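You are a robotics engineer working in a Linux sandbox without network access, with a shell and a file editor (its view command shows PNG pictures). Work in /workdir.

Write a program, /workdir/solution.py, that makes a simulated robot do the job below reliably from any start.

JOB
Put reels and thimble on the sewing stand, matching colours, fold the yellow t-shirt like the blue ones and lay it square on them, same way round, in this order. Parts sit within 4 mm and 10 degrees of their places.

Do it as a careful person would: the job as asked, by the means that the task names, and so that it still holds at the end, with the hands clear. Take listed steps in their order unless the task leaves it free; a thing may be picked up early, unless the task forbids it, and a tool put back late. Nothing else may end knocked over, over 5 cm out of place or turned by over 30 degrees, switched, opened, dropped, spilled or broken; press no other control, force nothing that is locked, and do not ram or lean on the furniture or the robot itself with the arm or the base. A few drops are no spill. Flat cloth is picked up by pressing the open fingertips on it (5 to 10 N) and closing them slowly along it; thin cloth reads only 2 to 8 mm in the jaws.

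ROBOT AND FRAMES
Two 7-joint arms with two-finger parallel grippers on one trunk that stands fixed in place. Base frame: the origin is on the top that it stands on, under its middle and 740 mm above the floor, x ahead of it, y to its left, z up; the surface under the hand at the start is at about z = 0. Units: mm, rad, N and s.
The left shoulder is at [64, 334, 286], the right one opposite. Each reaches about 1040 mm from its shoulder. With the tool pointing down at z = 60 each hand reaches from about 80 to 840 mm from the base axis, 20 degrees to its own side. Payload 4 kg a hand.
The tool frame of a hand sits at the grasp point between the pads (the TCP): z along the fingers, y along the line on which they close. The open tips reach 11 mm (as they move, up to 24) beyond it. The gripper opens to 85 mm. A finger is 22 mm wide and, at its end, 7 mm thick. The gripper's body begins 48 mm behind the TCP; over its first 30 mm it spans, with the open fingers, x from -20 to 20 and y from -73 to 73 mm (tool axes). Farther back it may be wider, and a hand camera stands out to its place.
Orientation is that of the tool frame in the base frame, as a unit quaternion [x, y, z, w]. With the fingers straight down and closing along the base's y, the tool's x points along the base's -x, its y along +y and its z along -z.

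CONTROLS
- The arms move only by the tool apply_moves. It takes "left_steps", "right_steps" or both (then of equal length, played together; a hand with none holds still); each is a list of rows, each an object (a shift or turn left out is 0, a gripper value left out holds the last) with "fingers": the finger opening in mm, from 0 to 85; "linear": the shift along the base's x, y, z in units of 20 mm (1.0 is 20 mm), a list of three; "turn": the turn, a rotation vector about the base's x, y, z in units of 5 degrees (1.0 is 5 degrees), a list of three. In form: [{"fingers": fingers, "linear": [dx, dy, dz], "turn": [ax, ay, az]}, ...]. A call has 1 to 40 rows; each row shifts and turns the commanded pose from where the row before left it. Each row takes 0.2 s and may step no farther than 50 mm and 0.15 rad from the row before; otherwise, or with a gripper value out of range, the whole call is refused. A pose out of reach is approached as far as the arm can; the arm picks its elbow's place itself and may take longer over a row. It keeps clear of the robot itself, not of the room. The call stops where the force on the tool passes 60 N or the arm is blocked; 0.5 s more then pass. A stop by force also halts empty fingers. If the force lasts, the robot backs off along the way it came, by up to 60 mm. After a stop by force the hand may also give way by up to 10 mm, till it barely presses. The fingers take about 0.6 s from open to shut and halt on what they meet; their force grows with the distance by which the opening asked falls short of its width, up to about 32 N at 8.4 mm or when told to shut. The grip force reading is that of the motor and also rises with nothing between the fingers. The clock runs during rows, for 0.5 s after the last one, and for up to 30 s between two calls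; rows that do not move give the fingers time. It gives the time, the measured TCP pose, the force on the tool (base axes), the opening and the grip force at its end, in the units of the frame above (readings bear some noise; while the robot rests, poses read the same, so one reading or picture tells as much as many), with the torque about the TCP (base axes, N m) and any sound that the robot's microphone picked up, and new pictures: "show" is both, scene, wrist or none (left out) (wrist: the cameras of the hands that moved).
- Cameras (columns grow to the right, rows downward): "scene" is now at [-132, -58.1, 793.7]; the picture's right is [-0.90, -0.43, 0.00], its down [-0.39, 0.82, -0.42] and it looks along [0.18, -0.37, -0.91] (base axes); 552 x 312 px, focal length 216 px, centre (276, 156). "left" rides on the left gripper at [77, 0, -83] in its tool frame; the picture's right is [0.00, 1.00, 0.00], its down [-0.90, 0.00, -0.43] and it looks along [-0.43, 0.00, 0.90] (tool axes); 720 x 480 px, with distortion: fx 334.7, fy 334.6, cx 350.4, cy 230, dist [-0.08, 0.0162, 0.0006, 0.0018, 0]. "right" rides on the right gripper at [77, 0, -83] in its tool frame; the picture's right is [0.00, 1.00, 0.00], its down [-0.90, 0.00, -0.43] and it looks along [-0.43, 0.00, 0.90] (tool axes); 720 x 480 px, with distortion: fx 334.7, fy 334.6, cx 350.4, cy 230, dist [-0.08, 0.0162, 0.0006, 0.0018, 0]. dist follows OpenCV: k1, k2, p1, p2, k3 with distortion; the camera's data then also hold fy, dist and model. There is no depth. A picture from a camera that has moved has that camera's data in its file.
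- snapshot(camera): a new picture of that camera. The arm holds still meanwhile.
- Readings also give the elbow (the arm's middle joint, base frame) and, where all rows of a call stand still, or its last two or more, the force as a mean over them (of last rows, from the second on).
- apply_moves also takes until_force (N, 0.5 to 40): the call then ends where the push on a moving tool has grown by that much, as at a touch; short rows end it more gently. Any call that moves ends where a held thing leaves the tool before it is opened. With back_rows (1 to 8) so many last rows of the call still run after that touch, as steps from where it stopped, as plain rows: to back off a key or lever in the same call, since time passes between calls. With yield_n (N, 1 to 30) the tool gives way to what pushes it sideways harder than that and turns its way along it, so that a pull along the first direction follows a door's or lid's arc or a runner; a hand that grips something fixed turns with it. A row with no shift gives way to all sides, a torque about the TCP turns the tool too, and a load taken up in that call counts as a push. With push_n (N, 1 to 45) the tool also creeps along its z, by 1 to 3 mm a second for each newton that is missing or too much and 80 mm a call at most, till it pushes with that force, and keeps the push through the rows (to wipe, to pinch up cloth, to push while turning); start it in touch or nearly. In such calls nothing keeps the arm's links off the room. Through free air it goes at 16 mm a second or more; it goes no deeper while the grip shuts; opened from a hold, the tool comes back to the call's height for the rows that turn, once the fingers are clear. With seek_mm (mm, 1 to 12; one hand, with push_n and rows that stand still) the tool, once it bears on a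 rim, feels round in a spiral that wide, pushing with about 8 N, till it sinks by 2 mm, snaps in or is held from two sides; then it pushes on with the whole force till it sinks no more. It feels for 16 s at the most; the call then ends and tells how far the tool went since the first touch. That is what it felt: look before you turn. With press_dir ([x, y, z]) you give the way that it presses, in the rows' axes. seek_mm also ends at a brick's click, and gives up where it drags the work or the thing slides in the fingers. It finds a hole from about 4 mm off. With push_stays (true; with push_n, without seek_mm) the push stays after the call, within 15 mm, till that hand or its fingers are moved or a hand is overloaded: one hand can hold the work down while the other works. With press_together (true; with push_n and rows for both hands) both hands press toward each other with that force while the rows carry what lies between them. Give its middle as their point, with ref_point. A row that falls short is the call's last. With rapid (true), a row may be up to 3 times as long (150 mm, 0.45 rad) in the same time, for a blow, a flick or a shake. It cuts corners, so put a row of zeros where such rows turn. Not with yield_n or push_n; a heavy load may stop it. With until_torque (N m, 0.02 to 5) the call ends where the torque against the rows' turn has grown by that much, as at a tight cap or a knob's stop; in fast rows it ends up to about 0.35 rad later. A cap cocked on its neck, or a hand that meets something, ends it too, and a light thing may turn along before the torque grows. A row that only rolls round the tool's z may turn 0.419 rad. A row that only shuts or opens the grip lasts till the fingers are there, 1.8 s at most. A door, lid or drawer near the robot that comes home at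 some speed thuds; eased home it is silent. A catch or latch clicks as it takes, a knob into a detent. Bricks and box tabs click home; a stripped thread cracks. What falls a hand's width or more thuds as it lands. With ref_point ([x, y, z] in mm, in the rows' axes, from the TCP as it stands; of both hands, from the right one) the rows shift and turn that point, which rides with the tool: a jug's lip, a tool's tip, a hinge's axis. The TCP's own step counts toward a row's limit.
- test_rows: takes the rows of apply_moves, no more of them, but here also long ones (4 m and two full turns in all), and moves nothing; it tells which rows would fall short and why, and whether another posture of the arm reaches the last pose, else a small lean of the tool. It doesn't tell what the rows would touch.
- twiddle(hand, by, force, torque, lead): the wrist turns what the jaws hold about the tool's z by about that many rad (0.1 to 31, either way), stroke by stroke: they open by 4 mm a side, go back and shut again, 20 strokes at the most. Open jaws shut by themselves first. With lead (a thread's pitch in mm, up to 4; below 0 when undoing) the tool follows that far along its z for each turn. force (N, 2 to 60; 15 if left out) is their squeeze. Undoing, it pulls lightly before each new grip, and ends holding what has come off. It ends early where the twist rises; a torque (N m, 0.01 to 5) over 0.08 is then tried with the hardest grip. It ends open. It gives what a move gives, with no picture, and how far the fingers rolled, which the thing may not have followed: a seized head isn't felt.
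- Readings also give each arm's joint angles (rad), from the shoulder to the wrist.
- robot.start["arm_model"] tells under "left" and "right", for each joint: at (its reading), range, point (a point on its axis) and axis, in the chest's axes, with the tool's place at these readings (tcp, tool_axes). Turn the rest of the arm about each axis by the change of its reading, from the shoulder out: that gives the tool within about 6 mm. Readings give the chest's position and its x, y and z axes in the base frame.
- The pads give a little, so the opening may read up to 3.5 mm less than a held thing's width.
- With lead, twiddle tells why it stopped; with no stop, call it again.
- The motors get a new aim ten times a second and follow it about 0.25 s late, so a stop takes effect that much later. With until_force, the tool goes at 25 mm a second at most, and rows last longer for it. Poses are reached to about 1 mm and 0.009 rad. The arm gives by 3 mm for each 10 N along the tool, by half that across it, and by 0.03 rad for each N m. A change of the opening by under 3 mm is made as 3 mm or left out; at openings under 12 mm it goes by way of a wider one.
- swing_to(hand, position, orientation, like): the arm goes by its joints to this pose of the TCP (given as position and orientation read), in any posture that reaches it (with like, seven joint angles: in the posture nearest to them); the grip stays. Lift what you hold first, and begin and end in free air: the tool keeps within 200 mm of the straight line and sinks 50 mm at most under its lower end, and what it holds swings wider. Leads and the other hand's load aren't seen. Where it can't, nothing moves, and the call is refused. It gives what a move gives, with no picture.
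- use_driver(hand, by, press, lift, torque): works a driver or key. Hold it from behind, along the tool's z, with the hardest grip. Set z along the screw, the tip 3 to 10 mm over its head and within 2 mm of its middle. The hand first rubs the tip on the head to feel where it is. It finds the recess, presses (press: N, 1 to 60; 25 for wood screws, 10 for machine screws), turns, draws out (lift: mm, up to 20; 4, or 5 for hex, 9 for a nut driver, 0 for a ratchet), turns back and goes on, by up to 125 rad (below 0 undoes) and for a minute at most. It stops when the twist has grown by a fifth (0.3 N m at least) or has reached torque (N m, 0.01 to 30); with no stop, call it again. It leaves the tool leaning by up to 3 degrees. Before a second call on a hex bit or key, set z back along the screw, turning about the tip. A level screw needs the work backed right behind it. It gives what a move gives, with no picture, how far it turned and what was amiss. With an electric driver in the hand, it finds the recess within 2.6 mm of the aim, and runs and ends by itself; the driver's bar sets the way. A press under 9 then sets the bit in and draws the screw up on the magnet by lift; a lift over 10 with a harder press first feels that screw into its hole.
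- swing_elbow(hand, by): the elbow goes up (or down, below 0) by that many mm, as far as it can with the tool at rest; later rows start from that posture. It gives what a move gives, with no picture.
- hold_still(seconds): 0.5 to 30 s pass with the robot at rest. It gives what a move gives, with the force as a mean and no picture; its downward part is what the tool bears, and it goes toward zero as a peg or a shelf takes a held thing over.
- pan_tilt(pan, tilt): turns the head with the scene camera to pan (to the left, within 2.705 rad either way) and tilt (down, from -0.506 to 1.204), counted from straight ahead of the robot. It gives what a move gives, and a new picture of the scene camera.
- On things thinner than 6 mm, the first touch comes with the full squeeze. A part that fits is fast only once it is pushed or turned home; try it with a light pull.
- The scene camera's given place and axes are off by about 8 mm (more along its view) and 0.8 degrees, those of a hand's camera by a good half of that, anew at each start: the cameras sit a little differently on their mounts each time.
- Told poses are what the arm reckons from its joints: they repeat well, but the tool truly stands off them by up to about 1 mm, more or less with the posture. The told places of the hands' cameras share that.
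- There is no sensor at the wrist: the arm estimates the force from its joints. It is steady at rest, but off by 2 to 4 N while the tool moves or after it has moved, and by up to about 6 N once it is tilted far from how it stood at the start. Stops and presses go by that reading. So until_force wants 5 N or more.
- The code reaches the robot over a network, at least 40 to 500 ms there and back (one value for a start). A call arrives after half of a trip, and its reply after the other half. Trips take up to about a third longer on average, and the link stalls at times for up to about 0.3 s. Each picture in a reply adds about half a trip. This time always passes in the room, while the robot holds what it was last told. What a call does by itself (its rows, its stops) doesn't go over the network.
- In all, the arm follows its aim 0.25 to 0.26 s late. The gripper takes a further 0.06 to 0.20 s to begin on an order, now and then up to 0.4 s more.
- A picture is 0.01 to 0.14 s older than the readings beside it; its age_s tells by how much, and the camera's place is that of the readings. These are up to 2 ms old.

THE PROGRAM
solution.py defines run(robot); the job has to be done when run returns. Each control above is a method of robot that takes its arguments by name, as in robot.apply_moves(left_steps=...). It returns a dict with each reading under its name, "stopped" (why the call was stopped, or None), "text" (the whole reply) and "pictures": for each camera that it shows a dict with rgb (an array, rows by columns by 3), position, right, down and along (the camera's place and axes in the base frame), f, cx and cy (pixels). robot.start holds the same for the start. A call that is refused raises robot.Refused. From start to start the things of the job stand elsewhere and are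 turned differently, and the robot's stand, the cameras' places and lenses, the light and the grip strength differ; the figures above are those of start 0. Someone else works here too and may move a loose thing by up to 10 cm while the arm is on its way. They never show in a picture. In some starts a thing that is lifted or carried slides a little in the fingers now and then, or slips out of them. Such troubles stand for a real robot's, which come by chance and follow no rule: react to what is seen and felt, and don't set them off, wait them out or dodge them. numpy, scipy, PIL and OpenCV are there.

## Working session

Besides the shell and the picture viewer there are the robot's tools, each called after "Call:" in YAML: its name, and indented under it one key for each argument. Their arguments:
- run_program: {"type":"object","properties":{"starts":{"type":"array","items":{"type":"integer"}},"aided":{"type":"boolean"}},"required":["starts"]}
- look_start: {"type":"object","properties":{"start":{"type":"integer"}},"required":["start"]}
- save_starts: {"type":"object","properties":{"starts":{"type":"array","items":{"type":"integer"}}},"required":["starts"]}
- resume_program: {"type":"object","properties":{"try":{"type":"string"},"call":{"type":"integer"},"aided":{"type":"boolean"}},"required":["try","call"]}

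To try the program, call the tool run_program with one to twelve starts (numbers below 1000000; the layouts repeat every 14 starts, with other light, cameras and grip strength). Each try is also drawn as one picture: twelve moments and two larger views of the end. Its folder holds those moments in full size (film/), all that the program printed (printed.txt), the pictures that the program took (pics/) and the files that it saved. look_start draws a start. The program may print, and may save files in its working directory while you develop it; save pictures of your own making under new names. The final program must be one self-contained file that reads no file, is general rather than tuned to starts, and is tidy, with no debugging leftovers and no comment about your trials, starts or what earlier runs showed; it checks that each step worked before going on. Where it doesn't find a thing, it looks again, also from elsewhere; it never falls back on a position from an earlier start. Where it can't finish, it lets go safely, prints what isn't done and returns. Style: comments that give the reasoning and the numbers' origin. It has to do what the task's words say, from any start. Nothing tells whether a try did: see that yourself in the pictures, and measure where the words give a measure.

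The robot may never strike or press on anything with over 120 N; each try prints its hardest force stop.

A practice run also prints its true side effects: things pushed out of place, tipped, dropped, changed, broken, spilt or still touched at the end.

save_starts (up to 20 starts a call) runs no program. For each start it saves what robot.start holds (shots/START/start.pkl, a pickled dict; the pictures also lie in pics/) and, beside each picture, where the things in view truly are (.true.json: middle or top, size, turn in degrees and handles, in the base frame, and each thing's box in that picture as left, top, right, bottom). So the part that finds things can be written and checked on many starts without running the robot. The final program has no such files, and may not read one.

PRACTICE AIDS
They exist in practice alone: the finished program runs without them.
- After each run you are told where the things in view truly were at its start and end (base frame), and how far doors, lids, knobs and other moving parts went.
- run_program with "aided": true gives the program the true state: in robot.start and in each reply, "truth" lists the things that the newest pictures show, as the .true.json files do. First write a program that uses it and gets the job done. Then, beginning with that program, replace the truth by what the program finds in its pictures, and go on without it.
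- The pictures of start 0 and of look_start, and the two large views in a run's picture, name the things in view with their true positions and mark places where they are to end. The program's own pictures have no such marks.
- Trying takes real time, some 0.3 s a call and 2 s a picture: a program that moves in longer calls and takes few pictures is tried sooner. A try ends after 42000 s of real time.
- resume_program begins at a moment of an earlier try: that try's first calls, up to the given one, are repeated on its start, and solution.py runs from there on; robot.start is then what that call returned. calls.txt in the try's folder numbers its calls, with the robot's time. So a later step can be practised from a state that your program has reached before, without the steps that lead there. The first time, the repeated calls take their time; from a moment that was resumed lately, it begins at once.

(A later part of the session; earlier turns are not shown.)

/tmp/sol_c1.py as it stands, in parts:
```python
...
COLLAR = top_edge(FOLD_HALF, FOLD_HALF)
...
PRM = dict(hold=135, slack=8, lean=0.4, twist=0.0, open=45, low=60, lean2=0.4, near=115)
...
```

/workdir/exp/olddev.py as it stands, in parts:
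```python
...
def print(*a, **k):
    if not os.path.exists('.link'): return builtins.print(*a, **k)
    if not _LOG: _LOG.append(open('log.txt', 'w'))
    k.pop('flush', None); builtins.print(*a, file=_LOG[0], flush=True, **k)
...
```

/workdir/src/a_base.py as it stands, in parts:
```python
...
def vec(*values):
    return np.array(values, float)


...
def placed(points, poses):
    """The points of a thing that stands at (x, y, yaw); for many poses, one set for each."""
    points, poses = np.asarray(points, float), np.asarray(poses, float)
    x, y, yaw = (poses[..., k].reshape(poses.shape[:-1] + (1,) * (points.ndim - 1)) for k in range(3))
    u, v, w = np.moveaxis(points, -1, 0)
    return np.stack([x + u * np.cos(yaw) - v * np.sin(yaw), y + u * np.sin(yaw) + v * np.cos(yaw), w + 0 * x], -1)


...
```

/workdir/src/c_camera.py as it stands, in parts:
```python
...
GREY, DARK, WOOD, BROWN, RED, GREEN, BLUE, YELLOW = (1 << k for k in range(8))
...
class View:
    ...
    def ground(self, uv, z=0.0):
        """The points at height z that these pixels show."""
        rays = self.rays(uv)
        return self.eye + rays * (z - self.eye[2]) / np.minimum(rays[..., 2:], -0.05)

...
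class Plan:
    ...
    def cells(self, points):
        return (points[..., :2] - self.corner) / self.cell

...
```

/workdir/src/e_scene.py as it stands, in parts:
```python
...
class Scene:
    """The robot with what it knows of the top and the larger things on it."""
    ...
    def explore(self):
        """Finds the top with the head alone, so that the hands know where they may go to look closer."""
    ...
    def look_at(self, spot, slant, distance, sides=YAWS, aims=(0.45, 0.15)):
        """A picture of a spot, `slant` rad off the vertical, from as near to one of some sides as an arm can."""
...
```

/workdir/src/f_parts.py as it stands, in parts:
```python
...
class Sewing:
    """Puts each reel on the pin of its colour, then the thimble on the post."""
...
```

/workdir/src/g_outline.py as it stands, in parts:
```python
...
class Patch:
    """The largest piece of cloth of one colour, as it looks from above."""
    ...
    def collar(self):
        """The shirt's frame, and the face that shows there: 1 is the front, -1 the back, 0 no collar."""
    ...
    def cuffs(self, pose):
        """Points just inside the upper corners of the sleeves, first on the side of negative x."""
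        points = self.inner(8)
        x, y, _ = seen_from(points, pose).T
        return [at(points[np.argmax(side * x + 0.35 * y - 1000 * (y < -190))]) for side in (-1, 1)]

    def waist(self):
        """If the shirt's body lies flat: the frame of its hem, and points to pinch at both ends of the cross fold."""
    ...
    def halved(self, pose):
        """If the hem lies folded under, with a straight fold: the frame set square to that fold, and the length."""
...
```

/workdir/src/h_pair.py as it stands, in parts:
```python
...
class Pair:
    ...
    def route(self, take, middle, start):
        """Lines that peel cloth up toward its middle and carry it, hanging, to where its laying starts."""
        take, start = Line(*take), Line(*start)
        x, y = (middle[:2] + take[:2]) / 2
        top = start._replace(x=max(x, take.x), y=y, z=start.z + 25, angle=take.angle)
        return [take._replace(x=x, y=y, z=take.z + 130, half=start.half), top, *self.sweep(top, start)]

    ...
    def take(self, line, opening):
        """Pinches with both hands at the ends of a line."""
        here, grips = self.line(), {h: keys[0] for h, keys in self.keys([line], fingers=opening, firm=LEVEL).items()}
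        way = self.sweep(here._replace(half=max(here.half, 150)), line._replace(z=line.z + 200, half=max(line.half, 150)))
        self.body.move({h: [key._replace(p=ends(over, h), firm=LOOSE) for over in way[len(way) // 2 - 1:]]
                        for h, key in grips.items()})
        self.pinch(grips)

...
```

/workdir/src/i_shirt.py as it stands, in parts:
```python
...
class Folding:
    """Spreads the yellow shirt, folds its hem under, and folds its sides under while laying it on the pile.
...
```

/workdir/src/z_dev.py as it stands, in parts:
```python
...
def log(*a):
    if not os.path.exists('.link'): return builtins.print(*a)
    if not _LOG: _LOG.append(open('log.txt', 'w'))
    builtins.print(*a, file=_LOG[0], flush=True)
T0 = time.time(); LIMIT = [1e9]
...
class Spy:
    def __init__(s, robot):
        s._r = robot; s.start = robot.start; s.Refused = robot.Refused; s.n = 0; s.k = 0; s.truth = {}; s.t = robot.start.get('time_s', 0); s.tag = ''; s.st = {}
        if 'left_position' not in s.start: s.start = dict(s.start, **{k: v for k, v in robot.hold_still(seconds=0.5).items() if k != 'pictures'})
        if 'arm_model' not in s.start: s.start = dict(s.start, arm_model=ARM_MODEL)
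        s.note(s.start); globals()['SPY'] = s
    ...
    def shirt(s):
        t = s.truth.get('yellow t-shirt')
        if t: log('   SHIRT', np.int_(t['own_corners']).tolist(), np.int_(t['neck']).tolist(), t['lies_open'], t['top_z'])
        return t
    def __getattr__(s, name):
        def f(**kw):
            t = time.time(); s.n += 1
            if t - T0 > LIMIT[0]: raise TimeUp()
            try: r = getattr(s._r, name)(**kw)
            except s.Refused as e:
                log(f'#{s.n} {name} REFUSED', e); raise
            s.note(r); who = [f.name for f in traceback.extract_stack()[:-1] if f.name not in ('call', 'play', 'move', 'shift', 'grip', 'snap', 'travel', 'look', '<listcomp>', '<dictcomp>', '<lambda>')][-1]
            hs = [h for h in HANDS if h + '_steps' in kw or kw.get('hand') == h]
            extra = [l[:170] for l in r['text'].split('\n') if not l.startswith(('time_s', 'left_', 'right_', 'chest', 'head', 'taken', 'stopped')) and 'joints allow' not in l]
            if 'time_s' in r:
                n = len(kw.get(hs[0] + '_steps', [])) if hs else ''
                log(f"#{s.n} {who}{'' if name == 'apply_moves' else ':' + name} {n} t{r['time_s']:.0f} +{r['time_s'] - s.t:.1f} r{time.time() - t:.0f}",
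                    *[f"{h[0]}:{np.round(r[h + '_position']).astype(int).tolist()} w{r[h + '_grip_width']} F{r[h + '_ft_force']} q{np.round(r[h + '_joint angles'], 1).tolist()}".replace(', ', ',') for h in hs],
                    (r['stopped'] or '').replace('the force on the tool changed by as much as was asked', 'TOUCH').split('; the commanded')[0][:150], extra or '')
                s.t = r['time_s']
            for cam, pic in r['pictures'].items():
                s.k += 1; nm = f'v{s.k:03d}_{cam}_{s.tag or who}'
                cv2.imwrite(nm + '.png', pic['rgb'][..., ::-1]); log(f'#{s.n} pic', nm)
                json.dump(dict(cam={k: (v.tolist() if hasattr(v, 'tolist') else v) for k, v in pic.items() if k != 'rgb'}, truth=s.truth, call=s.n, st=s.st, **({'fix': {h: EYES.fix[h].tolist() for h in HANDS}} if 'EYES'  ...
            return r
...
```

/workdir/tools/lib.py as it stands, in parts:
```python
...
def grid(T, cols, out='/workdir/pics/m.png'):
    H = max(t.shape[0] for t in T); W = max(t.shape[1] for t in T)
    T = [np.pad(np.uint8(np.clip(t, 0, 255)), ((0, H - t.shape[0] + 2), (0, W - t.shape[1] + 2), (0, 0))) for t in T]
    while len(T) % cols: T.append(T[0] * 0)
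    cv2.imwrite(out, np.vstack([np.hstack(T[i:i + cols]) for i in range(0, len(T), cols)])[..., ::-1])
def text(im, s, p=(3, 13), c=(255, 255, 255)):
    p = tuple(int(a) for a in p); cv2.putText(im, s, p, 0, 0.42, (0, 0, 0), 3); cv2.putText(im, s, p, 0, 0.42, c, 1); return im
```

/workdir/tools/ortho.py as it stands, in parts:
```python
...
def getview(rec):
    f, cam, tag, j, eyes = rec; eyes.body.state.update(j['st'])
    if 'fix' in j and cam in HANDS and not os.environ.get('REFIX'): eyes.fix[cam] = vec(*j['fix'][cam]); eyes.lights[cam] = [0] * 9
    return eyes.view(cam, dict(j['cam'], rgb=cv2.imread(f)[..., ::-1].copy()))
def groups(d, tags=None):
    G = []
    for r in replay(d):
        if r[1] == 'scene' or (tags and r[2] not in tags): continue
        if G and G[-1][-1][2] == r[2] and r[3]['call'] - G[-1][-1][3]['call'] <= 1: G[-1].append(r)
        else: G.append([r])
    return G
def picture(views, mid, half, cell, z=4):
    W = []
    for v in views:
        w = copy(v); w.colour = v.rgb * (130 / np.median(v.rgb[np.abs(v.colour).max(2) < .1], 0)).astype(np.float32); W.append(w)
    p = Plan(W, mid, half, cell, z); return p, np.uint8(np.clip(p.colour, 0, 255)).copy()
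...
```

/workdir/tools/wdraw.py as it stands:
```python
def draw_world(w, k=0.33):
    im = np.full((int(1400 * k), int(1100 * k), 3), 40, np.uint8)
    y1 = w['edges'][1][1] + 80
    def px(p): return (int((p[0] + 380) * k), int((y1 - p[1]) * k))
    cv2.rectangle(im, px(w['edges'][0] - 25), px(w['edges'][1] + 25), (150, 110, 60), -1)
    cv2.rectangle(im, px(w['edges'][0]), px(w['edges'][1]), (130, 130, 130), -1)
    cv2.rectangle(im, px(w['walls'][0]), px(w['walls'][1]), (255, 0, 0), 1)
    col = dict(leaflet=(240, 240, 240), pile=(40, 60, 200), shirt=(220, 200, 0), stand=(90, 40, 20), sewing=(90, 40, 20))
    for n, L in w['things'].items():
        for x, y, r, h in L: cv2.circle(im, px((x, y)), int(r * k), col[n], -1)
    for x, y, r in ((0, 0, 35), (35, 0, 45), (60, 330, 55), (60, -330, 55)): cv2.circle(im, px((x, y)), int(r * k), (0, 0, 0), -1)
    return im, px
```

```bash
cd /workdir && cat src/c_camera.py src/e_scene.py
```

```text
# ---------------------------------------------------------------- cameras

# What a pixel shows, as bits so that a test can allow several; 0 is a hidden pixel.
GREY, DARK, WOOD, BROWN, RED, GREEN, BLUE, YELLOW = (1 << k for k in range(8))
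ANY = 255


def kinds(colour):
    """Sorts colours by limits that lie midway between those of the things of the job."""
    red, green, light = np.moveaxis(colour, -1, 0)
    woody = (red > 0.09) & (red + green > 0.24)
    yellow = (green - 1.5 * red > 0.24) & (red > -0.05) & (green > 0.3)  # cloth and brass: less red than wood
    return np.uint8(np.select(
        [green < -0.22, red - green > 0.3, yellow, (red < -0.12) & (green > 0.02),
         woody & (light > -0.25), woody, light < -0.6],
        [BLUE, RED, YELLOW, GREEN, WOOD, BROWN, DARK], GREY))


def sample(image, uv):
    """Bilinear samples of a picture at an array of (column, row) pairs."""
    grid = np.float32(uv).reshape(len(uv), -1, 2)
    values = cv2.remap(image, grid, None, cv2.INTER_LINEAR, borderMode=cv2.BORDER_REPLICATE)
    return values.reshape(uv.shape[:-1] + image.shape[2:])


def outline(corners, spacing, closed=True):
    """Evenly spread points along a polygon, and the direction of the edge at each."""
    corners = np.asarray(corners, float)
    points, directions = [], []
    for a, b in zip(corners, np.roll(corners, -1, 0) if closed else corners[1:]):
        count = max(int(round(norm(b - a) / spacing)), 1)
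        points += [a + (b - a) * (k + 0.5) / count for k in range(count)]
        directions += [unit(b - a)] * count
    return np.array(points), np.array(directions)


class View:
    """A picture with its camera's pose and lens."""

    def __init__(self, picture):
        self.rgb = np.float32(picture["rgb"])
        self.eye = vec(*picture["position"])
        self.R = Rot.from_matrix(np.array([picture[k] for k in ("right", "down", "along")]).T).as_matrix()
        self.focal = vec(picture["f"], picture.get("fy", picture["f"]))
        self.centre = vec(picture["cx"], picture["cy"])
        self.dist = vec(*picture.get("dist", [0] * 5))
        # Colours are kept as log(R/G), log(G/B) and log brightness, each taken
        # against the picture's grey parts: that removes colour cast and exposure.
        logs = np.log(cv2.GaussianBlur(self.rgb, (0, 0), 0.8) + 4)
        self.colour = np.dstack([logs[..., 0] - logs[..., 1], logs[..., 1] - logs[..., 2], logs.max(2)])
        some = self.colour[::4, ::4].reshape(-1, 3)
        grey = some[(np.abs(some[:, :2]).max(1) < 0.25) & (some[:, 2] > np.percentile(some[:, 2], 30))]
        self.colour -= np.median(grey, 0) if len(grey) > 200 else np.float32([0, 0, 4.9])
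        self.kinds = np.pad(kinds(self.colour)[3:-3, 3:-3], 3)

    def corrected(self, fix):
        """The same picture from a camera that is shifted by fix[:3] and turned by fix[3:] in its own axes."""
        view = copy(self)
        view.eye = self.eye + self.R @ fix[:3]
        view.R = self.R @ Rot.from_rotvec(fix[3:]).as_matrix()
        return view

    def _bend(self, xy):
        k1, k2, p1, p2, k3 = self.dist
        x, y = xy[..., 0], xy[..., 1]
        r = np.minimum(x * x + y * y, 4)  # the polynomial only holds inside the picture
        radial = r * (k1 + r * (k2 + r * k3))
        return np.stack([x * radial + 2 * p1 * x * y + p2 * (r + 2 * x * x),
                         y * radial + 2 * p2 * x * y + p1 * (r + 2 * y * y)], -1)

    def project(self, points):
        local = (points - self.eye) @ self.R
        xy = np.clip(local[..., :2] / np.maximum(local[..., 2:], 1e-3), -8, 8)
        return (xy + self._bend(xy)) * self.focal + self.centre

    def rays(self, uv):
        xy = bent = (np.asarray(uv, float) - self.centre) / self.focal
        for _ in range(6):
            xy = bent - self._bend(xy)
        return unit(np.concatenate([xy, np.ones_like(xy[..., :1])], -1) @ self.R.T)

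    def ground(self, uv, z=0.0):
        """The points at height z that these pixels show."""
        rays = self.rays(uv)
        return self.eye + rays * (z - self.eye[2]) / np.minimum(rays[..., 2:], -0.05)

    def shows(self, uv):
        """The kind of each pixel."""
        height, width = self.kinds.shape
        return self.kinds[np.clip(np.int32(uv[..., 1] + 0.5), 0, height - 1),
                          np.clip(np.int32(uv[..., 0] + 0.5), 0, width - 1)]

    def cover(self, corners):
        """Hides what lies behind a convex thing."""
        ahead = corners[(corners - self.eye) @ self.R[:, 2] > 5]
        if len(ahead) > 2:
            cv2.fillConvexPoly(self.kinds, cv2.convexHull(np.int32(self.project(ahead))), 0)

    def hide(self, centres, radii):
        """Hides what lies behind a chain of balls."""
        depth = (centres - self.eye) @ self.R[:, 2]
        ring = np.array([toward(a) for a in np.arange(0, 6.2, 0.5)])
        for k in range(len(centres) - 1):
            if depth[k:k + 2].min() > 40:
                rims = [c + r * ring @ tool_axes(c - self.eye, self.R[:, 0]).T
                        for c, r in zip(centres[k:k + 2], radii[k:k + 2])]
                self.cover(np.vstack(rims))


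# A hand camera is off by about 4.5 mm and 0.45 degrees (data sheet).
MOUNT_ERROR = vec(4.5, 4.5, 6, 0.008, 0.008, 0.008)
# Edges of one wide-open finger in the tool frame, each running so that the lighter
# side is on the same hand.  The finger is 22 mm wide and 7 mm thick, stands
# 42.5 mm off the axis and ends 11 mm beyond the TCP; its corners are rounded by
# about 0.7 mm.  The first three edges frame its light flank beside 2 mm of rubber;
# the others are the rubber's outline.
PAD_EDGES = (((10.3, 49.8, -0.6), (10.3, 49.8, -24.6)), ((10.3, 49, -25.6), (10.3, 45, -25.6)),
             ((10.3, 44.55, -24.6), (10.3, 44.55, 7.4)),
             ((6.3, 42.5, 10.4), (-6.7, 42.5, 10.4)), ((-11, 42.7, 4.4), (-11, 42.7, -24.6)))


def mount_fix(view, light, tcp, R):
    """How a hand camera truly sits, from where the dark pads are in `light`, its mean log picture."""
    share = np.linspace(0, 1, 10)[:, None]
    edges = np.array([vec(*a) + share * (vec(*b) - a) for a, b in PAD_EDGES])
    pads = [tcp + (edges * (1, side, 1)) @ R.T for side in (1, -1)]

    def refine(fix):
        for span, step in ((42, 1.0), (4, 0.25), (1.5, 0.125)):
            shifts = np.mgrid[-span:span + step:step, -span:span + step:step].reshape(2, -1).T[:, None]
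            found, total = [], 0
            for side, pad in zip((1, -1), pads):
                uv = view.corrected(fix).project(pad)
                outward = (side * unit(np.gradient(uv, axis=1))[..., ::-1] * (-1, 1)).reshape(-1, 2)
                spots = uv.reshape(-1, 2) + shifts
                contrast = sample(light, spots + 1.2 * outward) - sample(light, spots - 1.2 * outward)
                scores = (contrast / np.sqrt(np.abs(contrast) + 0.05)).sum(1)
                found.append(spots[scores.argmax()].mean(0))
                total += scores.max()

            def misfit(x):
                shown = [view.corrected(x * MOUNT_ERROR).project(pad).mean((0, 1)) for pad in pads]
                return np.append((np.array(shown) - found) / 0.4, x)

            fix = least_squares(misfit, fix / MOUNT_ERROR).x * MOUNT_ERROR
        return -total, fix

    # A shift along the view changes the pads' size, which sliding the edges about cannot undo.
    return cheapest(refine(vec(0, 0, along, 0, 0, 0)) for along in (-10, 0, 10))[1]


class Eyes:
    """Takes pictures, corrects the hand cameras' poses and masks the robot itself."""

    def __init__(self, body):
        self.body = body
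        self.lights = {h: [] for h in HANDS}
        self.fix = {h: np.zeros(6) for h in HANDS}
        self.leaflet = np.zeros((0, 3))
        for hand in HANDS:
            self.view(hand, body.state["pictures"][hand])

    def look(self, camera):
        return self.view(camera, self.body.call("snapshot", camera=camera)["pictures"][camera])

    def view(self, camera, picture):
        body, view = self.body, View(picture)
        if camera in HANDS:
            tcp, R, half = body.position(camera), body.axes(camera), body.opening(camera) / 2
            if half > 42 and len(self.lights[camera]) < 6:
                # In the mean of several pictures the background blurs and the pads stay sharp.
                self.lights[camera].append(view.colour[..., 2])
                self.fix[camera] = mount_fix(view, np.mean(self.lights[camera], 0), tcp, R)
            view = view.corrected(self.fix[camera])
            for side in (1, -1):
                finger = np.array([(0, half + 4, finger_reach(2 * half) - 6), (0, half + 7, -22),
                                   (0, half + 10, -40), (0, 50, -70), (0, 0, -75)])
                view.hide(tcp + (finger * (1, side, 1)) @ R.T, (13, 15, 20, 30, 36))
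            view.kinds[430:] = 0
        for hand, arm in body.arm.items():
            balls = body.balls(hand)
            chain = [0, 3, 6] if hand == camera else [0, 3, 6, 8, 12, 15, 13, 14, 16, 17]
            view.hide(np.vstack([at(arm.shoulder, 30), arm.shoulder, balls[chain]]),
                      np.append((50, 55), arm.radius[chain] + 12))
        view.hide(np.array([(25, 0, 40), (10, 0, 110), *map(on_mast, (200, 450, 650))]), (62, 62, 28, 28, 28))
        view.cover(self.leaflet)
        return view


class Plan:
    """A view from straight above, put together from pictures, of what lies at one height."""

    BEND = 20.0     # radius with which the shirt hangs over an edge

    def __init__(self, views, middle, half, cell=2.0, z=4.0, brink=np.inf):
        self.cell, self.z = cell, z
        self.corner = middle[:2] - half
        counts = np.int_(2 * np.broadcast_to(half, 2) / cell)
        self.points = self.world(np.mgrid[:counts[0], :counts[1]].T)
        self.colour = np.zeros(self.points.shape, np.float32)
        best = np.zeros(self.points.shape[:2])
        # What hangs down beyond x = brink is drawn as if it lay flat.
        over = np.maximum(self.points[..., :1] - brink, 0)
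        angle = np.minimum(over / self.BEND, np.pi / 2)
        normals = np.sin(angle) * X + np.cos(angle) * UP
        surface = self.points + self.BEND * (normals - UP) - over * X - (over - self.BEND * angle) * UP
        for view in views:
            uv, sight = view.project(surface), view.eye - surface
            sharpness = view.focal[0] * np.maximum((sight * normals).sum(-1), 0) ** 2 / norm(sight) ** 3
            sharpness *= view.shows(uv) > 0
            self.colour[sharpness > best] = sample(view.colour, uv)[sharpness > best]
            best = np.maximum(best, sharpness)
        self.kinds = kinds(self.colour) * (best > 0)

    def world(self, cells):
        xy = self.corner + self.cell * np.asarray(cells, float)
        return np.concatenate([xy, np.full_like(xy[..., :1], self.z)], -1)

    def cells(self, points):
        return (points[..., :2] - self.corner) / self.cell

    def patch(self, mask):
        """The largest connected part of a mask, without holes."""
        labels, count = ndimage.label(ndimage.binary_opening(mask))
        if not count:
            return labels > 0
        return ndimage.binary_fill_holes(labels == np.bincount(labels[labels > 0]).argmax())

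    def contour(self, mask):
        found = cv2.findContours(np.uint8(mask), cv2.RETR_EXTERNAL, cv2.CHAIN_APPROX_NONE)[0]
        return self.world(max(found, key=len)[:, 0])


# ---------------------------------------------------------------- the survey

YAWS = np.arange(16) * np.pi / 8
DOWN = tool_axes(-UP, X)
CAMERA = vec(77, 0, -83)    # a hand camera's place in its tool frame


def leaning(yaw, lean=0.0):
    """Fingers down with the camera toward `yaw`; a lean swings the fingers to the camera's side and lifts it."""
    return turn(UP, yaw) @ turn(Y, -lean) @ DOWN


def viewpoint(spot, R, angle, distance, fingers=None):
    """The hand's place from which its camera sees a spot this far off the fingers' direction."""
    return Key(spot - R @ (CAMERA + distance * vec(-np.sin(angle), 0, np.cos(angle))), R, fingers)


def grip_cost(body, hand, key):
    """How awkward a grip is for the arm, and for the open fingers between other things."""
    q, cost = body.posture(hand, key, rounds=6)
    pads = key.p + np.outer((0.5, -0.5), (key.fingers + 8) * key.R[:, 1])
    return cost + 0.01 * q[6] ** 2 + 0.005 * (np.maximum(22 - body.room.gap(pads), 0) ** 2).sum()


class Scene:
    """The robot with what it knows of the top and the larger things on it."""

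    def __init__(self, robot):
        self.body = Body(robot)
        self.eyes = Eyes(self.body)
        self.table, self.cloth = None, {}

    def explore(self):
        """Finds the top with the head alone, so that the hands know where they may go to look closer."""
        room = self.body.room
        sweep = [self.eyes.view("scene", self.body.call("pan_tilt", pan=pan, tilt=1.15)["pictures"]["scene"])
                 for pan in (-1.1, 1.1, 0)]
        self.table = Table(sweep)
        room.low, room.high = self.table.walls
        views = self.survey()
        self.table = Table(sweep + views)
        room.low, room.high = self.table.walls
        leaflet = find_leaflet(sweep + views, self.table)
        if leaflet is not None:
            # Its print shows a stand and reels, so it is masked in every picture.
            self.eyes.leaflet = placed(LEAFLET_BULK, leaflet)
            rows = ((25, 30, 75), (75, 35, 170), (150, 50, 270))  # from the foot: distance, radius, height
            room.things["leaflet"] = [(*placed((along, back, 0), leaflet)[:2], radius, height)
                                      for back, radius, height in rows for along in range(-180, 181, 45)]
            for view in views:
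                view.cover(self.eyes.leaflet)
        self.note_cloth(views)
        return views

    def survey(self, variant=0):
        """Pictures of the whole top from four places along it; each variant looks from other sides."""
        (_, right), (front, left) = self.table.edges
        x = np.clip(front - 110, 330, 400) - (0, 50, 50, -60)[variant % 4]
        stations = np.linspace(left - 190, right + 190, 4)
        views = []
        for ys in (stations[1::2], stations[::2]):
            yaw = (0, 1.1, -1.1, 0)[variant % 4]
            lean = 0.45 - np.arctan2(x + CAMERA[0] - self.table.middle[0], 500) if yaw == 0 else 0.15
            reply = self.body.move({h: Key(vec(x, y, 420), leaning(yaw, lean), 85) for h, y in zip(HANDS, ys)},
                                   show="wrist")
            views += [self.eyes.view(h, reply["pictures"][h]) for h in HANDS]
        return views

    def note_cloth(self, views):
        """Tells the planner where the shirts lie."""
        plan = Plan(views, self.table.middle, np.ptp(self.table.edges, axis=0) / 2, cell=6.0, z=20.0)
        for name, kind, height in (("pile", BLUE, 45), ("shirt", YELLOW, 65)):
            patch = plan.patch(plan.kinds == kind)
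            if patch.any():
                rim = plan.contour(patch)[::4]
                self.cloth[name] = rim.mean(0)
                self.body.room.things[name] = [(*(p + 12 * unit(rim.mean(0) - p))[:2], 15, height) for p in rim]

    def open_spot(self, hand, near):
        """A place on the bare top, in easy reach of a hand and not far from a point."""
        spots = self.table.spots(20)
        free = np.minimum(self.body.room.gap(spots), self.table.inside(spots) + 30)
        stretch = np.abs(norm(spots - at(self.body.arm[hand].shoulder)) - 420)
        return spots[np.argmin(0.3 * stretch + 0.05 * norm(spots - near) - np.minimum(free, 110))]

    def look_from(self, hand, *keys):
        return self.eyes.view(hand, self.body.travel(hand, *keys, show="wrist")["pictures"][hand])

    def look_at(self, spot, slant, distance, sides=YAWS, aims=(0.45, 0.15)):
        """A picture of a spot, `slant` rad off the vertical, from as near to one of some sides as an arm can."""
        options = []
        for hand in sorted(HANDS, key=lambda h: norm(self.body.arm[h].shoulder - spot)):
            if not options or cheapest(options)[0] > 0.6:
                for yaw in sides[0] + YAWS[::2]:
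                    for R, angle in zip((leaning(yaw, aims[0] - slant), leaning(yaw + np.pi, aims[1] + slant)), aims):
                        key = viewpoint(spot, R, angle, distance, 85)
                        cost = grip_cost(self.body, hand, key) + 0.5 * np.abs(wrap(yaw - vec(*sides))).min() ** 2
                        options.append((cost + 0.02 * norm(turn_between(self.body.axes(hand), R)), hand, key, angle))
        _, hand, key, angle = cheapest(options)
        # Where the hand has to lean, it is placed anew so that the spot stays in the picture.
        key = viewpoint(spot, self.body.arm[hand].pose(self.body.posture(hand, key)[0])[1], angle, distance, 85)
        self.body.make_way(hand, [key])
        return self.look_from(hand, key)

    def overlook(self, spot):
        """A picture from each hand; together they show 48 by 100 cm about a spot, clear of the fingers."""
        keys = {h: viewpoint(at(spot) + SIDE[h] * 140 * Y, DOWN, 0.33, 490, 85) for h in HANDS}
        reply = self.body.move(keys, show="wrist")
        return [self.eyes.view(h, reply["pictures"][h]) for h in HANDS]
```

```bash
cd /workdir && cat tools/ortho.py tools/ends.py tools/dryc.py /tmp/dry2.sh; cat tools/lib.py
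```

```text
"""ortho.py run tags [starts] : rows = tries, columns = stages, top-down views"""
exec(open('/workdir/tools/lib.py').read())
class Rb:
    def __init__(s, st): s.start = dict(st, arm_model=ARM_MODEL); s.start['chest position'] = [0, 0, 285.7]
def replay(d):
    """all pictures of a try as corrected views"""
    out = []; eyes = None
    for f in sorted(glob.glob(d + '/v*.png')):
        j = json.load(open(f[:-4] + '.json')); _, cam, tag = os.path.basename(f)[:-4].split('_', 2)
        if eyes is None:
            eyes = Eyes.__new__(Eyes); eyes.body = Body(Rb(j['st'])); eyes.lights = {h: [] for h in HANDS}; eyes.leaflet = np.zeros((0, 3)); eyes.fix = {h: np.zeros(6) for h in HANDS}
        out.append((f, cam, tag, j, eyes))
    return out
def getview(rec):
    f, cam, tag, j, eyes = rec; eyes.body.state.update(j['st'])
    if 'fix' in j and cam in HANDS and not os.environ.get('REFIX'): eyes.fix[cam] = vec(*j['fix'][cam]); eyes.lights[cam] = [0] * 9
    return eyes.view(cam, dict(j['cam'], rgb=cv2.imread(f)[..., ::-1].copy()))
def groups(d, tags=None):
    G = []
    for r in replay(d):
        if r[1] == 'scene' or (tags and r[2] not in tags): continue
        if G and G[-1][-1][2] == r[2] and r[3]['call'] - G[-1][-1][3]['call'] <= 1: G[-1].append(r)
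        else: G.append([r])
    return G
def picture(views, mid, half, cell, z=4):
    W = []
    for v in views:
        w = copy(v); w.colour = v.rgb * (130 / np.median(v.rgb[np.abs(v.colour).max(2) < .1], 0)).astype(np.float32); W.append(w)
    p = Plan(W, mid, half, cell, z); return p, np.uint8(np.clip(p.colour, 0, 255)).copy()
def zoom(v, c, parts=(), half=60, k=2, label=''):
    uv = np.int32(np.clip(v.project(c), half, vec(720, 480) - half)); im = np.uint8(np.clip((v.rgb / np.percentile(v.rgb, 90)) ** .8 * 170, 0, 255))[uv[1] - half:uv[1] + half, uv[0] - half:uv[0] + half]
    im = cv2.resize(im, None, fx=k, fy=k, interpolation=cv2.INTER_CUBIC)
    for p in parts:
        for q in ((v.project(part_edges(v, p.name, p.centre[None], p.axis[None])).reshape(-1, 2) - uv + half + .5) * k).astype(int):
            if (q >= 0).all() and (q < len(im)).all(): im[q[1], q[0]] = (0, 255, 255)
    return text(im, label)
if __name__ == '__main__':
    run, tags = sys.argv[1], sys.argv[2].split(','); cell = float(os.environ.get('CELL', 2.2)); rows = []
    ds = [f'/workdir/runs/{run}_start{s}' for s in sys.argv[3:]] or sorted(glob.glob(f'/workdir/runs/{run}_start*'), key=lambda d: int(d.split('start')[1]))
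    for d in ds:
        row = []
        for g in groups(d, tags):
            t = g[-1][3]['truth'].get('yellow t-shirt'); V = [getview(r) for r in g]
            p = Plan(V, np.mean([v.ground(vec(350, 200)) for v in V], 0), 450, 6); m = p.patch(p.kinds == YELLOW); mid = (p.points[m].min(0) + p.points[m].max(0)) / 2 if m.any() else p.points.mean((0, 1))
            p, im = picture(V, mid, vec(*eval(os.environ.get('HALF', '250,270'))), cell, 50 if g[0][2] == 'end' else 4)
            im = im[::-1].copy()
            if t and not os.environ.get('PLAIN'):
                for k, c in zip('0123N', t['own_corners'] + [t['neck']]):
                    u = p.cells(vec(*c)); text(im, k, (u[0] - 4, len(im) - u[1] + 4), (255, 120, 255))
            row.append(text(im, f"{d.split('start')[1]} {g[0][2]} #{g[0][3]['call']}"))
        rows.append(row)
    if os.environ.get('COLS'): grid(sum(rows, []), int(os.environ['COLS']))
    else:
        n = max(map(len, rows)); grid(sum([r + [r[0] * 0] * (n - len(r)) for r in rows if r], []), n)
"""ends.py run starts... : the last fold from above (with the pile's outline) and from the side"""
import sys; A = sys.argv[1:]
exec(open('/workdir/tools/ortho.py').read().split("if __name__")[0]); T = []
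for s in A[1:]:
    for r in replay(f'/workdir/runs/{A[0]}_start{s}'):
        if r[2] not in os.environ.get('TAGS', 'end,aside').split(',') or r[1] == 'scene': continue
        v = getview(r); t = r[3]['truth']['folded blue t-shirt']; c = vec(*t['centre'][:2], 55); yaw = np.radians(t['yaw'])
        if r[2] == 'aside': T.append(cv2.resize(zoom(v, c, half=190, k=1, label=s), (380, 380))); continue
        P = placed(combinations(np.arange(190, -190, -1), np.arange(-190, 190), [58])[:, [1, 0, 2]].reshape(380, 380, 3), (*c[:2], yaw))
        im = np.uint8(np.clip(sample(v.rgb, v.project(P)) * 150 / np.median(v.rgb[np.abs(v.colour).max(2) < .1]), 0, 255))
        cv2.rectangle(im, (190 - 91, 190 - 110), (190 + 91, 190 + 110), (255, 0, 0)); y = r[3]['truth'].get('yellow t-shirt', {})
        T.append(text(im, f"{s} #{r[3]['call']} top {y.get('top_z')}"))
grid(T, int(os.environ.get('COLS', 3)))
"""dry run of the cloth moves with a made-up shirt"""
exec(open('/workdir/tools/lib.py').read()); exec(open('/workdir/tools/fake.py').read()); exec(open('/workdir/tools/wdraw.py').read())
W = pickle.load(open('/workdir/tools/worlds.pkl', 'rb')); T = []
if not os.environ.get('LOG'): log = lambda *a: None
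PRM.update(eval(os.environ.get('PRM', '{}')))
class P2:
    def __init__(s, views, middle, kind, *a): s.points = END[0] + ring(3)
    def depth(s, p): return p[:, 0] * 0 + 40
    def inner(s, d): return s.points
Patch = P2; END = [0]
FULL = np.vstack([mirrored((52, 11), (150, -39), (245, -99), (205, -165)), [(160, -171, 0), (155, -209, 0), (-155, -209, 0), (-160, -171, 0)]])
for arg in sys.argv[1:]:
    s, v = map(int, arg.split(':')); w = W[s]; f = Fake(s); t0 = time.time()
    rp = f.reply; f.reply = lambda text='': dict(rp(text), pictures={} if os.environ.get('LOG') == '2' else {h: None for h in HANDS})
    sc = Scene.__new__(Scene); b = sc.body = Body(f); sc.eyes = Eyes.__new__(Eyes); sc.eyes.view = lambda *a: None
    sc.table = tb = Table.__new__(Table); tb.edges, tb.walls, tb.middle = w['edges'], w['walls'], at(w['edges'].mean(0))
    b.room.low, b.room.high = tb.walls; b.room.things = dict(w['things']); f.room = b.room
    b.room.things['stand'] = [(*w['things']['stand'][0][:2], 72, 90)]
    sc.survey(); f.t = 0; f.bad = []
    if os.environ.get('LOG'):
        cl = b.call
        def call(c, **k):
            r = cl(c, **k); who = [x.name for x in traceback.extract_stack() if x.name not in ('call', 'play', 'move', 'shift', 'grip', 'travel', 'raise_elbow')][-1]
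            print(c[:5], who, len(k.get('left_steps', k.get('right_steps', []))), round(f.t), *[f'{np.int_(b.position(h)).tolist()} {np.round(b.joints(h), 1).tolist()}'.replace(', ', ',') for h in HANDS], r['text'][6:].replace('\n', ' ')); return r
        b.call = call
    sc.cloth = {'shirt': np.mean(w['things']['shirt'], 0)}; F = Folding(sc)
    F.note_pile(w['pile'].copy()); heap = F.roughly('shirt'); im, px = draw_world(dict(w, things=b.room.things))
    def poly(P, c): cv2.polylines(im, [np.int32([px(p) for p in P])], True, c)
    LAY = []; lay = F.pair.lay; F.pair.lay = lambda r, L: (LAY.append(L), lay(r, L))
    tr = F.trail
    def trail(hand, length): END[0] = F.lane - SIDE[hand] * (20 if length < 400 else 220) * Y; return tr(hand, length)
    F.trail = trail
    def stretch():
        b.move(F.pair.keys([F.aloft(252 if not LAY else 238)])); return 500
    F.stretch = stretch
    def stage(n):
        print(' ', n, round(f.t), *f.bad, end=';'); f.bad = []
    print(arg, end='')
    try:
        sc.look_at(at(placed((0, -103, 0), F.pile), 42), 0, 400, aims=(.2, .2)); sc.overlook(heap); F.find_lane(); poly([F.lane + 230 * Y, F.lane - 230 * Y], (0, 0, 0)); END[0] = heap
        h = F.grab(P2(0, 0, 0)); stage('grab'); F.spread(h); stage('spread')
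        L = LAY[-1]; u = unit(at(L[-1] - L[0])); sd = (1, -1)[v % 2]; vv = np.cross(UP, u) * sd; m = at(L[-1]); cut = 0.8 * (L[-2][2] - 25)
        poly([m + 255 * vv, m - 255 * vv, m - 110 * vv - (280 - cut) * u, m + 90 * vv - (220 - cut) * u], (255, 255, 0))
        tips = sorted([m + 235 * vv, m - 130 * vv - (270 - cut) * u], key=lambda p: -p[1])
        sc.overlook(F.spots['shirt']); F.flatten(dict(zip(HANDS, tips[::(1, -1)[v // 2]])), m - 120 * u); stage('flatten')
        L = LAY[-1]; u = unit(at(L[-1] - L[0])); hem = vec(*(at(L[-1]) - 325 * u)[:2], bearing(u) - np.pi / 2); poly(placed(np.vstack([SKIRT, [(-158, 260, 0), (-245, 325, 0), (245, 325, 0), (158, 260, 0)]]), hem), (0, 255, 255))
        sc.overlook(F.spots['shirt'])
        if hem[0] > F.brink: sc.look_at(vec(F.brink + 20, hem[1], -40), 0.85, 330, [0]); stage('out')
        F.halve(hem, np.array([(-145, 194, 0), (145, 194, 0)], float)); stage('halve')
        L = LAY[-1]; u = unit(at(L[0] - L[-1])); pose = vec(*(at(L[-1]) + 211 * u)[:2], bearing(u) - np.pi / 2); poly(placed(FULL, pose), (255, 0, 255))
        sc.overlook(F.spots['shirt']); sc.look_at(at(placed((0, -103, 0), F.pile), 42), 0, 400, aims=(.2, .2)); F.finish(pose, 209); stage('finish'); L = LAY[-1]
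        for h, c in zip(HANDS, ((255, 0, 0), (0, 255, 0))): cv2.circle(im, px(ends(L[-1], h)), 4, c, -1)
    except Trouble as e: stage('TROUBLE ' + str(e))
    print(' cpu', round(time.time() - t0)); T.append(text(im[:, 60:], arg))
grid(T, 5 if len(T) != 12 else 4)
cd /workdir; a=("$@"); n=$(( (${#a[@]} + 1) / 2 ))
(LOG=1 python3 tools/dryc.py "${a[@]:0:n}" > /tmp/d1.txt 2>&1; cp pics/m.png /tmp/d1.png) & 
(sed 's#^grid(T, \(.*\))$#grid(T, 5, "/tmp/d2.png")#' tools/dryc.py > /tmp/dryc2.py; LOG=1 python3 /tmp/dryc2.py "${a[@]:n}" > /tmp/d2.txt 2>&1); wait
cat /tmp/d1.txt /tmp/d2.txt | python3 -c "
import sys,re
for l in sys.stdin:
    m = re.match(r'(\d+:\d)', l)
    if m: print('\n'+m.group(1), end=' ')
    if 'CHOSEN' in l: print('C'+l.split('CHOSEN')[1].strip(), end=' ')
    if 'SITE' in l: print('S'+l.split(']',1)[1].split('0.    0. ]')[0].replace('  ',' ').strip(), end=' ')
    m = re.match(r'\s+((grab|spread|flatten|out|halve|finish|TROUBLE)[^;]*);', l)
    if m: print('|', m.group(1), end=' ')
    if 'Error' in l: print(l)
"
import glob, sys
for _f in sorted(glob.glob('/workdir/src/[a-z]_*.py')): exec(compile(open(_f).read(), _f, 'exec'))
def load(f):
    """picture saved by Spy -> View, json"""
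    f = f.rsplit('.', 1)[0]; j = json.load(open(f + '.json')); pic = dict(j['cam'], rgb=cv2.imread(f + '.png')[..., ::-1].copy())
    return View(pic), j
def tool(st, h): return vec(*st[h + '_position']), Rot.from_quat(st[h + '_orientation']).as_matrix()
def grid(T, cols, out='/workdir/pics/m.png'):
    H = max(t.shape[0] for t in T); W = max(t.shape[1] for t in T)
    T = [np.pad(np.uint8(np.clip(t, 0, 255)), ((0, H - t.shape[0] + 2), (0, W - t.shape[1] + 2), (0, 0))) for t in T]
    while len(T) % cols: T.append(T[0] * 0)
    cv2.imwrite(out, np.vstack([np.hstack(T[i:i + cols]) for i in range(0, len(T), cols)])[..., ::-1])
def text(im, s, p=(3, 13), c=(255, 255, 255)):
    p = tuple(int(a) for a in p); cv2.putText(im, s, p, 0, 0.42, (0, 0, 0), 3); cv2.putText(im, s, p, 0, 0.42, c, 1); return im
```

```bash
cd /workdir && cat > tools/ptest.py <<'E'
"""ptest.py run tags starts... : what the Patch methods make of saved looks"""
import sys; A = sys.argv[1:]
exec(open('/workdir/tools/ortho.py').read().split("if __name__")[0]); T = []
_l = []; log = lambda *a: _l.append(' '.join(map(str, a)).strip())
cell = float(os.environ.get('CELL', 2.1)); half = vec(*eval(os.environ.get('HALF', '250,290')))
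for s in A[2:]:
    for g in groups(f'/workdir/runs/{A[0]}_start{s}', A[1].split(',')):
        if os.environ.get('CALLS') and str(g[0][3]['call']) not in os.environ['CALLS'].split(','): continue
        V = [getview(r) for r in g]; _l.clear(); t0 = time.time()
        try: p = Patch(V, np.mean([v.ground(vec(350, 200)) for v in V[:2]], 0), YELLOW, brink=g[0][3].get('brink', np.inf))
        except Trouble as e: print(s, e); continue
        pose, face = p.collar(); hv = p.halved(pose) if face > 0 else None; w = p.waist(); cf = p.cuffs(pose)
        pl, im = picture(V, p.middle, half, cell); im = im[::-1].copy()
        px = lambda P: np.int32(pl.cells(np.asarray(P)) * (1, -1) + (0, len(im) - 1))
        if face: 
            cv2.polylines(im, [px(placed(COLLAR, pose))], False, (255, 0, 0) if face > 0 else (0, 0, 255))
            if not w and not hv:
                for c in cf: cv2.circle(im, tuple(px(c)), 3, (255, 0, 255), -1)
        if w:
            cv2.polylines(im, [px(placed(SKIRT, w[0]))], False, (0, 255, 0))
            for c in placed(w[1], w[0]): cv2.circle(im, tuple(px(c)), 3, (0, 128, 0), -1)
        if hv: cv2.polylines(im, [px(placed([(-89, 0, 0), (-89, -hv[1], 0), (89, -hv[1], 0), (89, 0, 0)], hv[0]))], False, (0, 255, 255))
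        t = g[-1][3]['truth'].get('yellow t-shirt')
        if t:
            for k, c in zip('0123N', t['own_corners'] + [t['neck']]): text(im, k, px(vec(*c)) + (-4, 4), (255, 120, 255))
        print(s, g[0][3]['call'], face, *_l, round(time.time() - t0, 1)); T.append(text(im, f"{s} {g[0][2]} #{g[0][3]['call']} f{face}"))
grid(T, int(os.environ.get('COLS', 6)))
E
python3 tools/ptest.py 018 diag,lay1,lay2 6 13 2 3
```

```text
6 179 0 COLLAR [ 480.2 -271.5  271.2] 0.55 0.001 HEM [ 481.  -299.1   88.6] 0.79 131308 3.8
6 196 0 COLLAR [ 266.8 -399.8  110.8] 0.59 0.0 HEM [ 465.2 -376.6   87.7] 0.26 71568 3.3
6 223 0 COLLAR [ 153.5 -468.1   94.2] 0.64 -0.003 HEM [ 470.4 -294.5   90.4] 0.83 114004 3.4
13 106 1 COLLAR [ 424.4 -533.2  241.4] 1.09 0.043 HALVED 274 0.887 3.3 HEM [ 306.8 -295.1  194.6] 0.18 101968 3.3
13 122 1 COLLAR [ 444.  -346.5  280.4] 1.03 0.049 HALVED 237 0.001 3.6 HEM [ 203.9 -362.   274.6] 0.41 77444 3.0
13 135 0 COLLAR [ 362.2 -189.7  315.3] 0.7 -0.011 HEM [ 420.5 -359.3   91.7] 0.2 73364 2.9
13 161 0 COLLAR [ 368.6 -637.9  183.4] 0.53 -0.002 HEM [ 478.3 -479.3   92.5] 0.83 97364 3.0
13 187 1 COLLAR [ 384.5 -547.4  234.8] 1.05 0.041 HALVED 251 0.873 4.8 HEM [ 436.4 -452.5   95.8] 0.13 89796 2.9
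2 115 1 COLLAR [ 145.6 -295.6  101.1] 1.0 0.042 HALVED 219 0.556 57.6 HEM [ 317.  -202.4  151.3] 0.29 76256 3.4
2 129 1 COLLAR [ 221.8 -385.4   93.4] 0.85 0.04 HALVED 224 -0.032 4.4 HEM [ 447.5 -397.1   87.9] 0.27 73308 2.8
2 142 0 COLLAR [ 207.5 -257.6   77.1] 0.73 -0.0 HEM [ 436.4 -362.1   95.2] 0.33 77480 3.1
2 156 0 COLLAR [ 402.7 -321.5  313.2] 0.76 -0.001 HEM [ 466.6 -420.5   91.7] 0.32 60200 2.3
2 184 0 COLLAR [ 169.4 -154.    98.2] 0.7 0.011 HEM [ 501.6 -284.1   98.3] 0.78 107888 3.5
3 108 0 COLLAR [ 264.5 -599.9  114. ] 0.73 0.003 HEM [ 495.6 -333.5  110.8] 0.66 109132 3.9
3 131 1 COLLAR [ 403.5 -474.1  251.3] 1.1 0.048 HALVED 231 0.798 4.4 HEM [ 414. -361.  110.] 0.16 87740 3.4
3 147 1 COLLAR [ 451.6 -304.1  292.1] 1.04 0.048 HALVED 227 -0.04 2.4 HEM [ 232.2 -373.3  288.5] 0.26 75824 3.1
3 160 0 COLLAR [ 437.2 -313.6  303. ] 0.65 0.005 HEM [ 215.1 -379.7  298.2] 0.38 75444 3.4
3 174 0 COLLAR [ 205.7 -216.5   26.5] 0.66 0.01 HEM [ 287.  -448.5  355.5] 0.16 64884 2.5
```

View /workdir/pics/m.png

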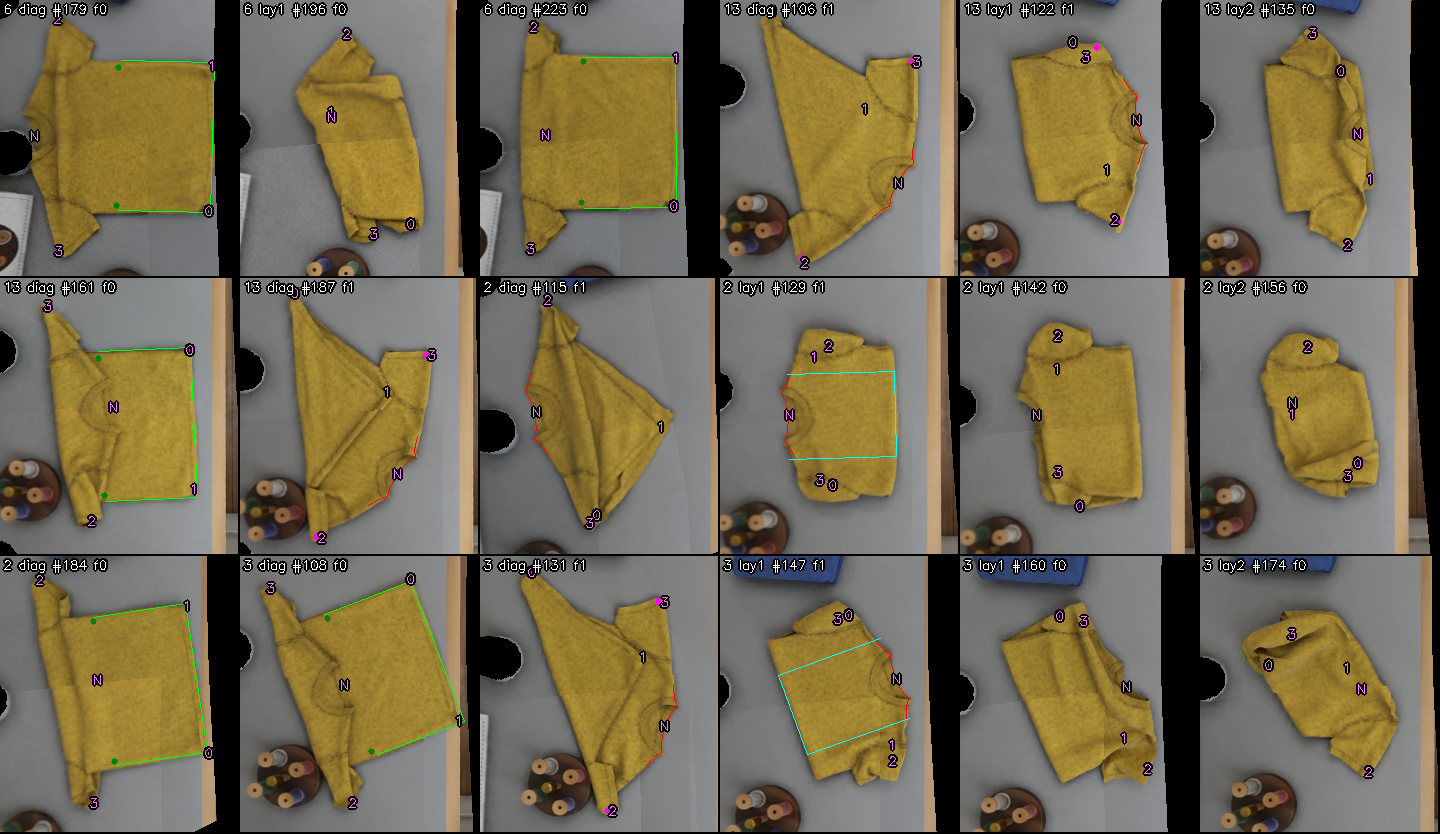

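```bash
cd /workdir && python3 - <<'E'
import re
p='src/h_pair.py'; s=open(p).read()
s=s.replace("""        top = start._replace(x=max(x, take.x), y=y, z=start.z + 25, angle=take.angle)
""","""        # With one hand behind the other, the arms only have room to rise between their shoulders.
        inward = abs(np.sin(take.angle)) * (np.clip(y, -200, 200) - y)
        top = start._replace(x=max(x, take.x), y=y + inward, z=start.z + 25, angle=take.angle)
""")
open(p,'w').write(s)
E
cat > exp/c3.py <<'E'

def run(robot):
    global EYES
    LIMIT[0] = 5400
    n = int(os.getcwd().split('start')[-1]); k = STARTS.index(n)
    sc = Scene(Spy(robot)); b = sc.body; EYES = sc.eyes
    sw = Sewing(sc, sc.explore()); out = [sw.run()]
    b.room.things['stand'] = [(*sw.stand.middle[:2], 72, 80)]
    F = Folding(sc); last = ['heap']; variant(k)
    def stage(name):
        f = getattr(F, name)
        def g(*a, **kw):
            log('   STAGE', name); last[0] = name; out.append(name[:2] + str(round(SPY.t)))
            try: return f(*a, **kw)
            except Trouble as e: last[0] = 'after'; out.append('!' + str(e)[:40]); raise
        setattr(F, name, g)
    for name in ('grab', 'spread', 'flatten', 'halve', 'finish'): stage(name)
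    look, neat = F.look, F.neat
    def look2():
        SPY.tag = last[0]
        try: return look()
        finally: SPY.tag = ''; SPY.shirt()
    def neat2():
        SPY.tag = 'end'; r = neat(); SPY.shirt(); SPY.tag = 'aside'
        with suppress(Trouble):
            for a in (-1.0, 1.2): sc.look_at(placed((0, -95, 55), F.pile), 0.8, 300, [a])
        SPY.tag = ''; return r
    F.look, F.neat = look2, neat2; SPY.extra['brink'] = float(F.brink)
    try: out.append(F.run())
    except TimeUp: out.append('TimeUp')
    except Exception: out.append(traceback.format_exc()[-400:])
    finally: print(k, round(SPY.t), round(time.time() - T0), *out)
def variant(k):
    PRM.update(mid=(30, 20)[k % 2], drag=(0, 40)[k // 2 % 2], slack=(1, 4)[k // 4 % 2], along=(4, 4, -9)[k % 3], lean=(0.4, 0.4, 0.0)[k // 4])
STARTS = [0, 1, 2, 3, 4, 5, 6, 7, 8, 9, 10, 11]
E
python3 - <<'E'
p='/workdir/src/z_dev.py'; s=open(p).read()
s=s.replace("s.tag = ''; s.st = {}","s.tag = ''; s.st = {}; s.extra = {}").replace("call=s.n, st=s.st, ","call=s.n, st=s.st, **s.extra, ")
open(p,'w').write(s)
E
bash /tmp/dry2.sh 13:1 3:0 0:2 9:1 2:3 8:0 6:1 12:0
```

```text
13:1 | grab 29 S2.1 [ 219.5 -351.5  25.   0.2 240.   0.   0. ] | spread 53 C0.1 [0. 0.] S2.7 [ 219.5 -336.5  25.   0.2 226.   0.   0. ] | flatten 77 | out 85 C1.3 [-1.6 -1.6] | halve 103 C1.2 [ 1.6 -1.6] | finish 158  ARMS -45 6/5  ARMS -45 7/3  ARMS -90 7/3  ARMS -70 6/5  ARMS -63 6/4  ARMS -67 5/3  ARMS -83 5/3  ARMS -44 5/3  ARMS -35 5/3 
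3:0 | grab 29 S4.3 [ 218.5 -366.5  68.   0.3 240.   0.   0. ] | spread 53 C0.1 [0. 0.] S3.2 [ 248.5 -366.5  25.   0.5 226.   0.   0. ] | flatten 75 C1.0 [-1.6 -1.6] | halve 95 C1.6 [ 1.6 -1.6] | finish 137 
0:2 | grab 25 S1.5 [ 155.5 -302.5  25.   0.  240.   0.   0. ] | spread 51 S1.6 [ 155.5 -317.5  25.   0.  226.   0.   0. ] | flatten 89 C1.4 [-1.6 -1.6] | halve 108 C1.8 [ 1.6 -1.6] | finish 146  SHORT right row 2 6mm 0.01rad q=[0.96, 1.27, 0.13, 0.2, 0.01, 2.04, -1.23] 
9:1 | grab 30 S2.0 [ 226.5 -344.5  25.   0.2 240.   0.   0. ] | spread 55  ARMS -9 13/3 C0.1 [0. 0.] S2.8 [ 226.5 -344.5  25.   0.2 226.   0.   0. ] | flatten 79 | out 87 C1.6 [-1.6 -1.6] | halve 105 C1.8 [ 1.6 -1.6] | finish 146 
2:3 | grab 25 S1.6 [ 218.5 -321.5  25.   0.3 240.   0.   0. ] | spread 51 S1.5 [ 203.5 -321.5  25.   0.3 226.   0.   0. ] | flatten 90 C1.0 [-1.6  1.6] | halve 109 C2.8 [ 1.6 -1.6] | finish 163  JUMP 0.6 
8:0 | grab 25 S2.1 [ 128.5 -306.5  25.   0.  240.   0.   0. ] | spread 49 C1.8 [0. 0.] S2.8 [ 128.5 -321.5  25.   0.  226.   0.   0. ] | flatten 74 | out 82 C2.8 [-1.6 -1.6] | halve 101 C3.7 [ 1.6 -1.6] | finish 148 
6:1 | grab 26 S1.5 [ 174.5 -306.5  25.   0.  240.   0.   0. ] | spread 49 C0.2 [0. 0.] S1.7 [ 144.5 -321.5  25.   0.  226.   0.   0. ] | flatten 74 C1.0 [-1.6  1.6] | halve 92 C2.8 [1.6 1.6] | finish 127 
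12:0 | grab 25 S1.9 [ 219.5 -336.5  25.   0.3 240.   0.   0. ] | spread 50 C0.1 [0. 0.] S2.1 [ 204.5 -321.5  25.   0.3 226.   0.   0. ] | flatten 72 C1.0 [-1.6  1.6] | halve 93 C4.7 [-3.1  0. ] | finish 121 
```

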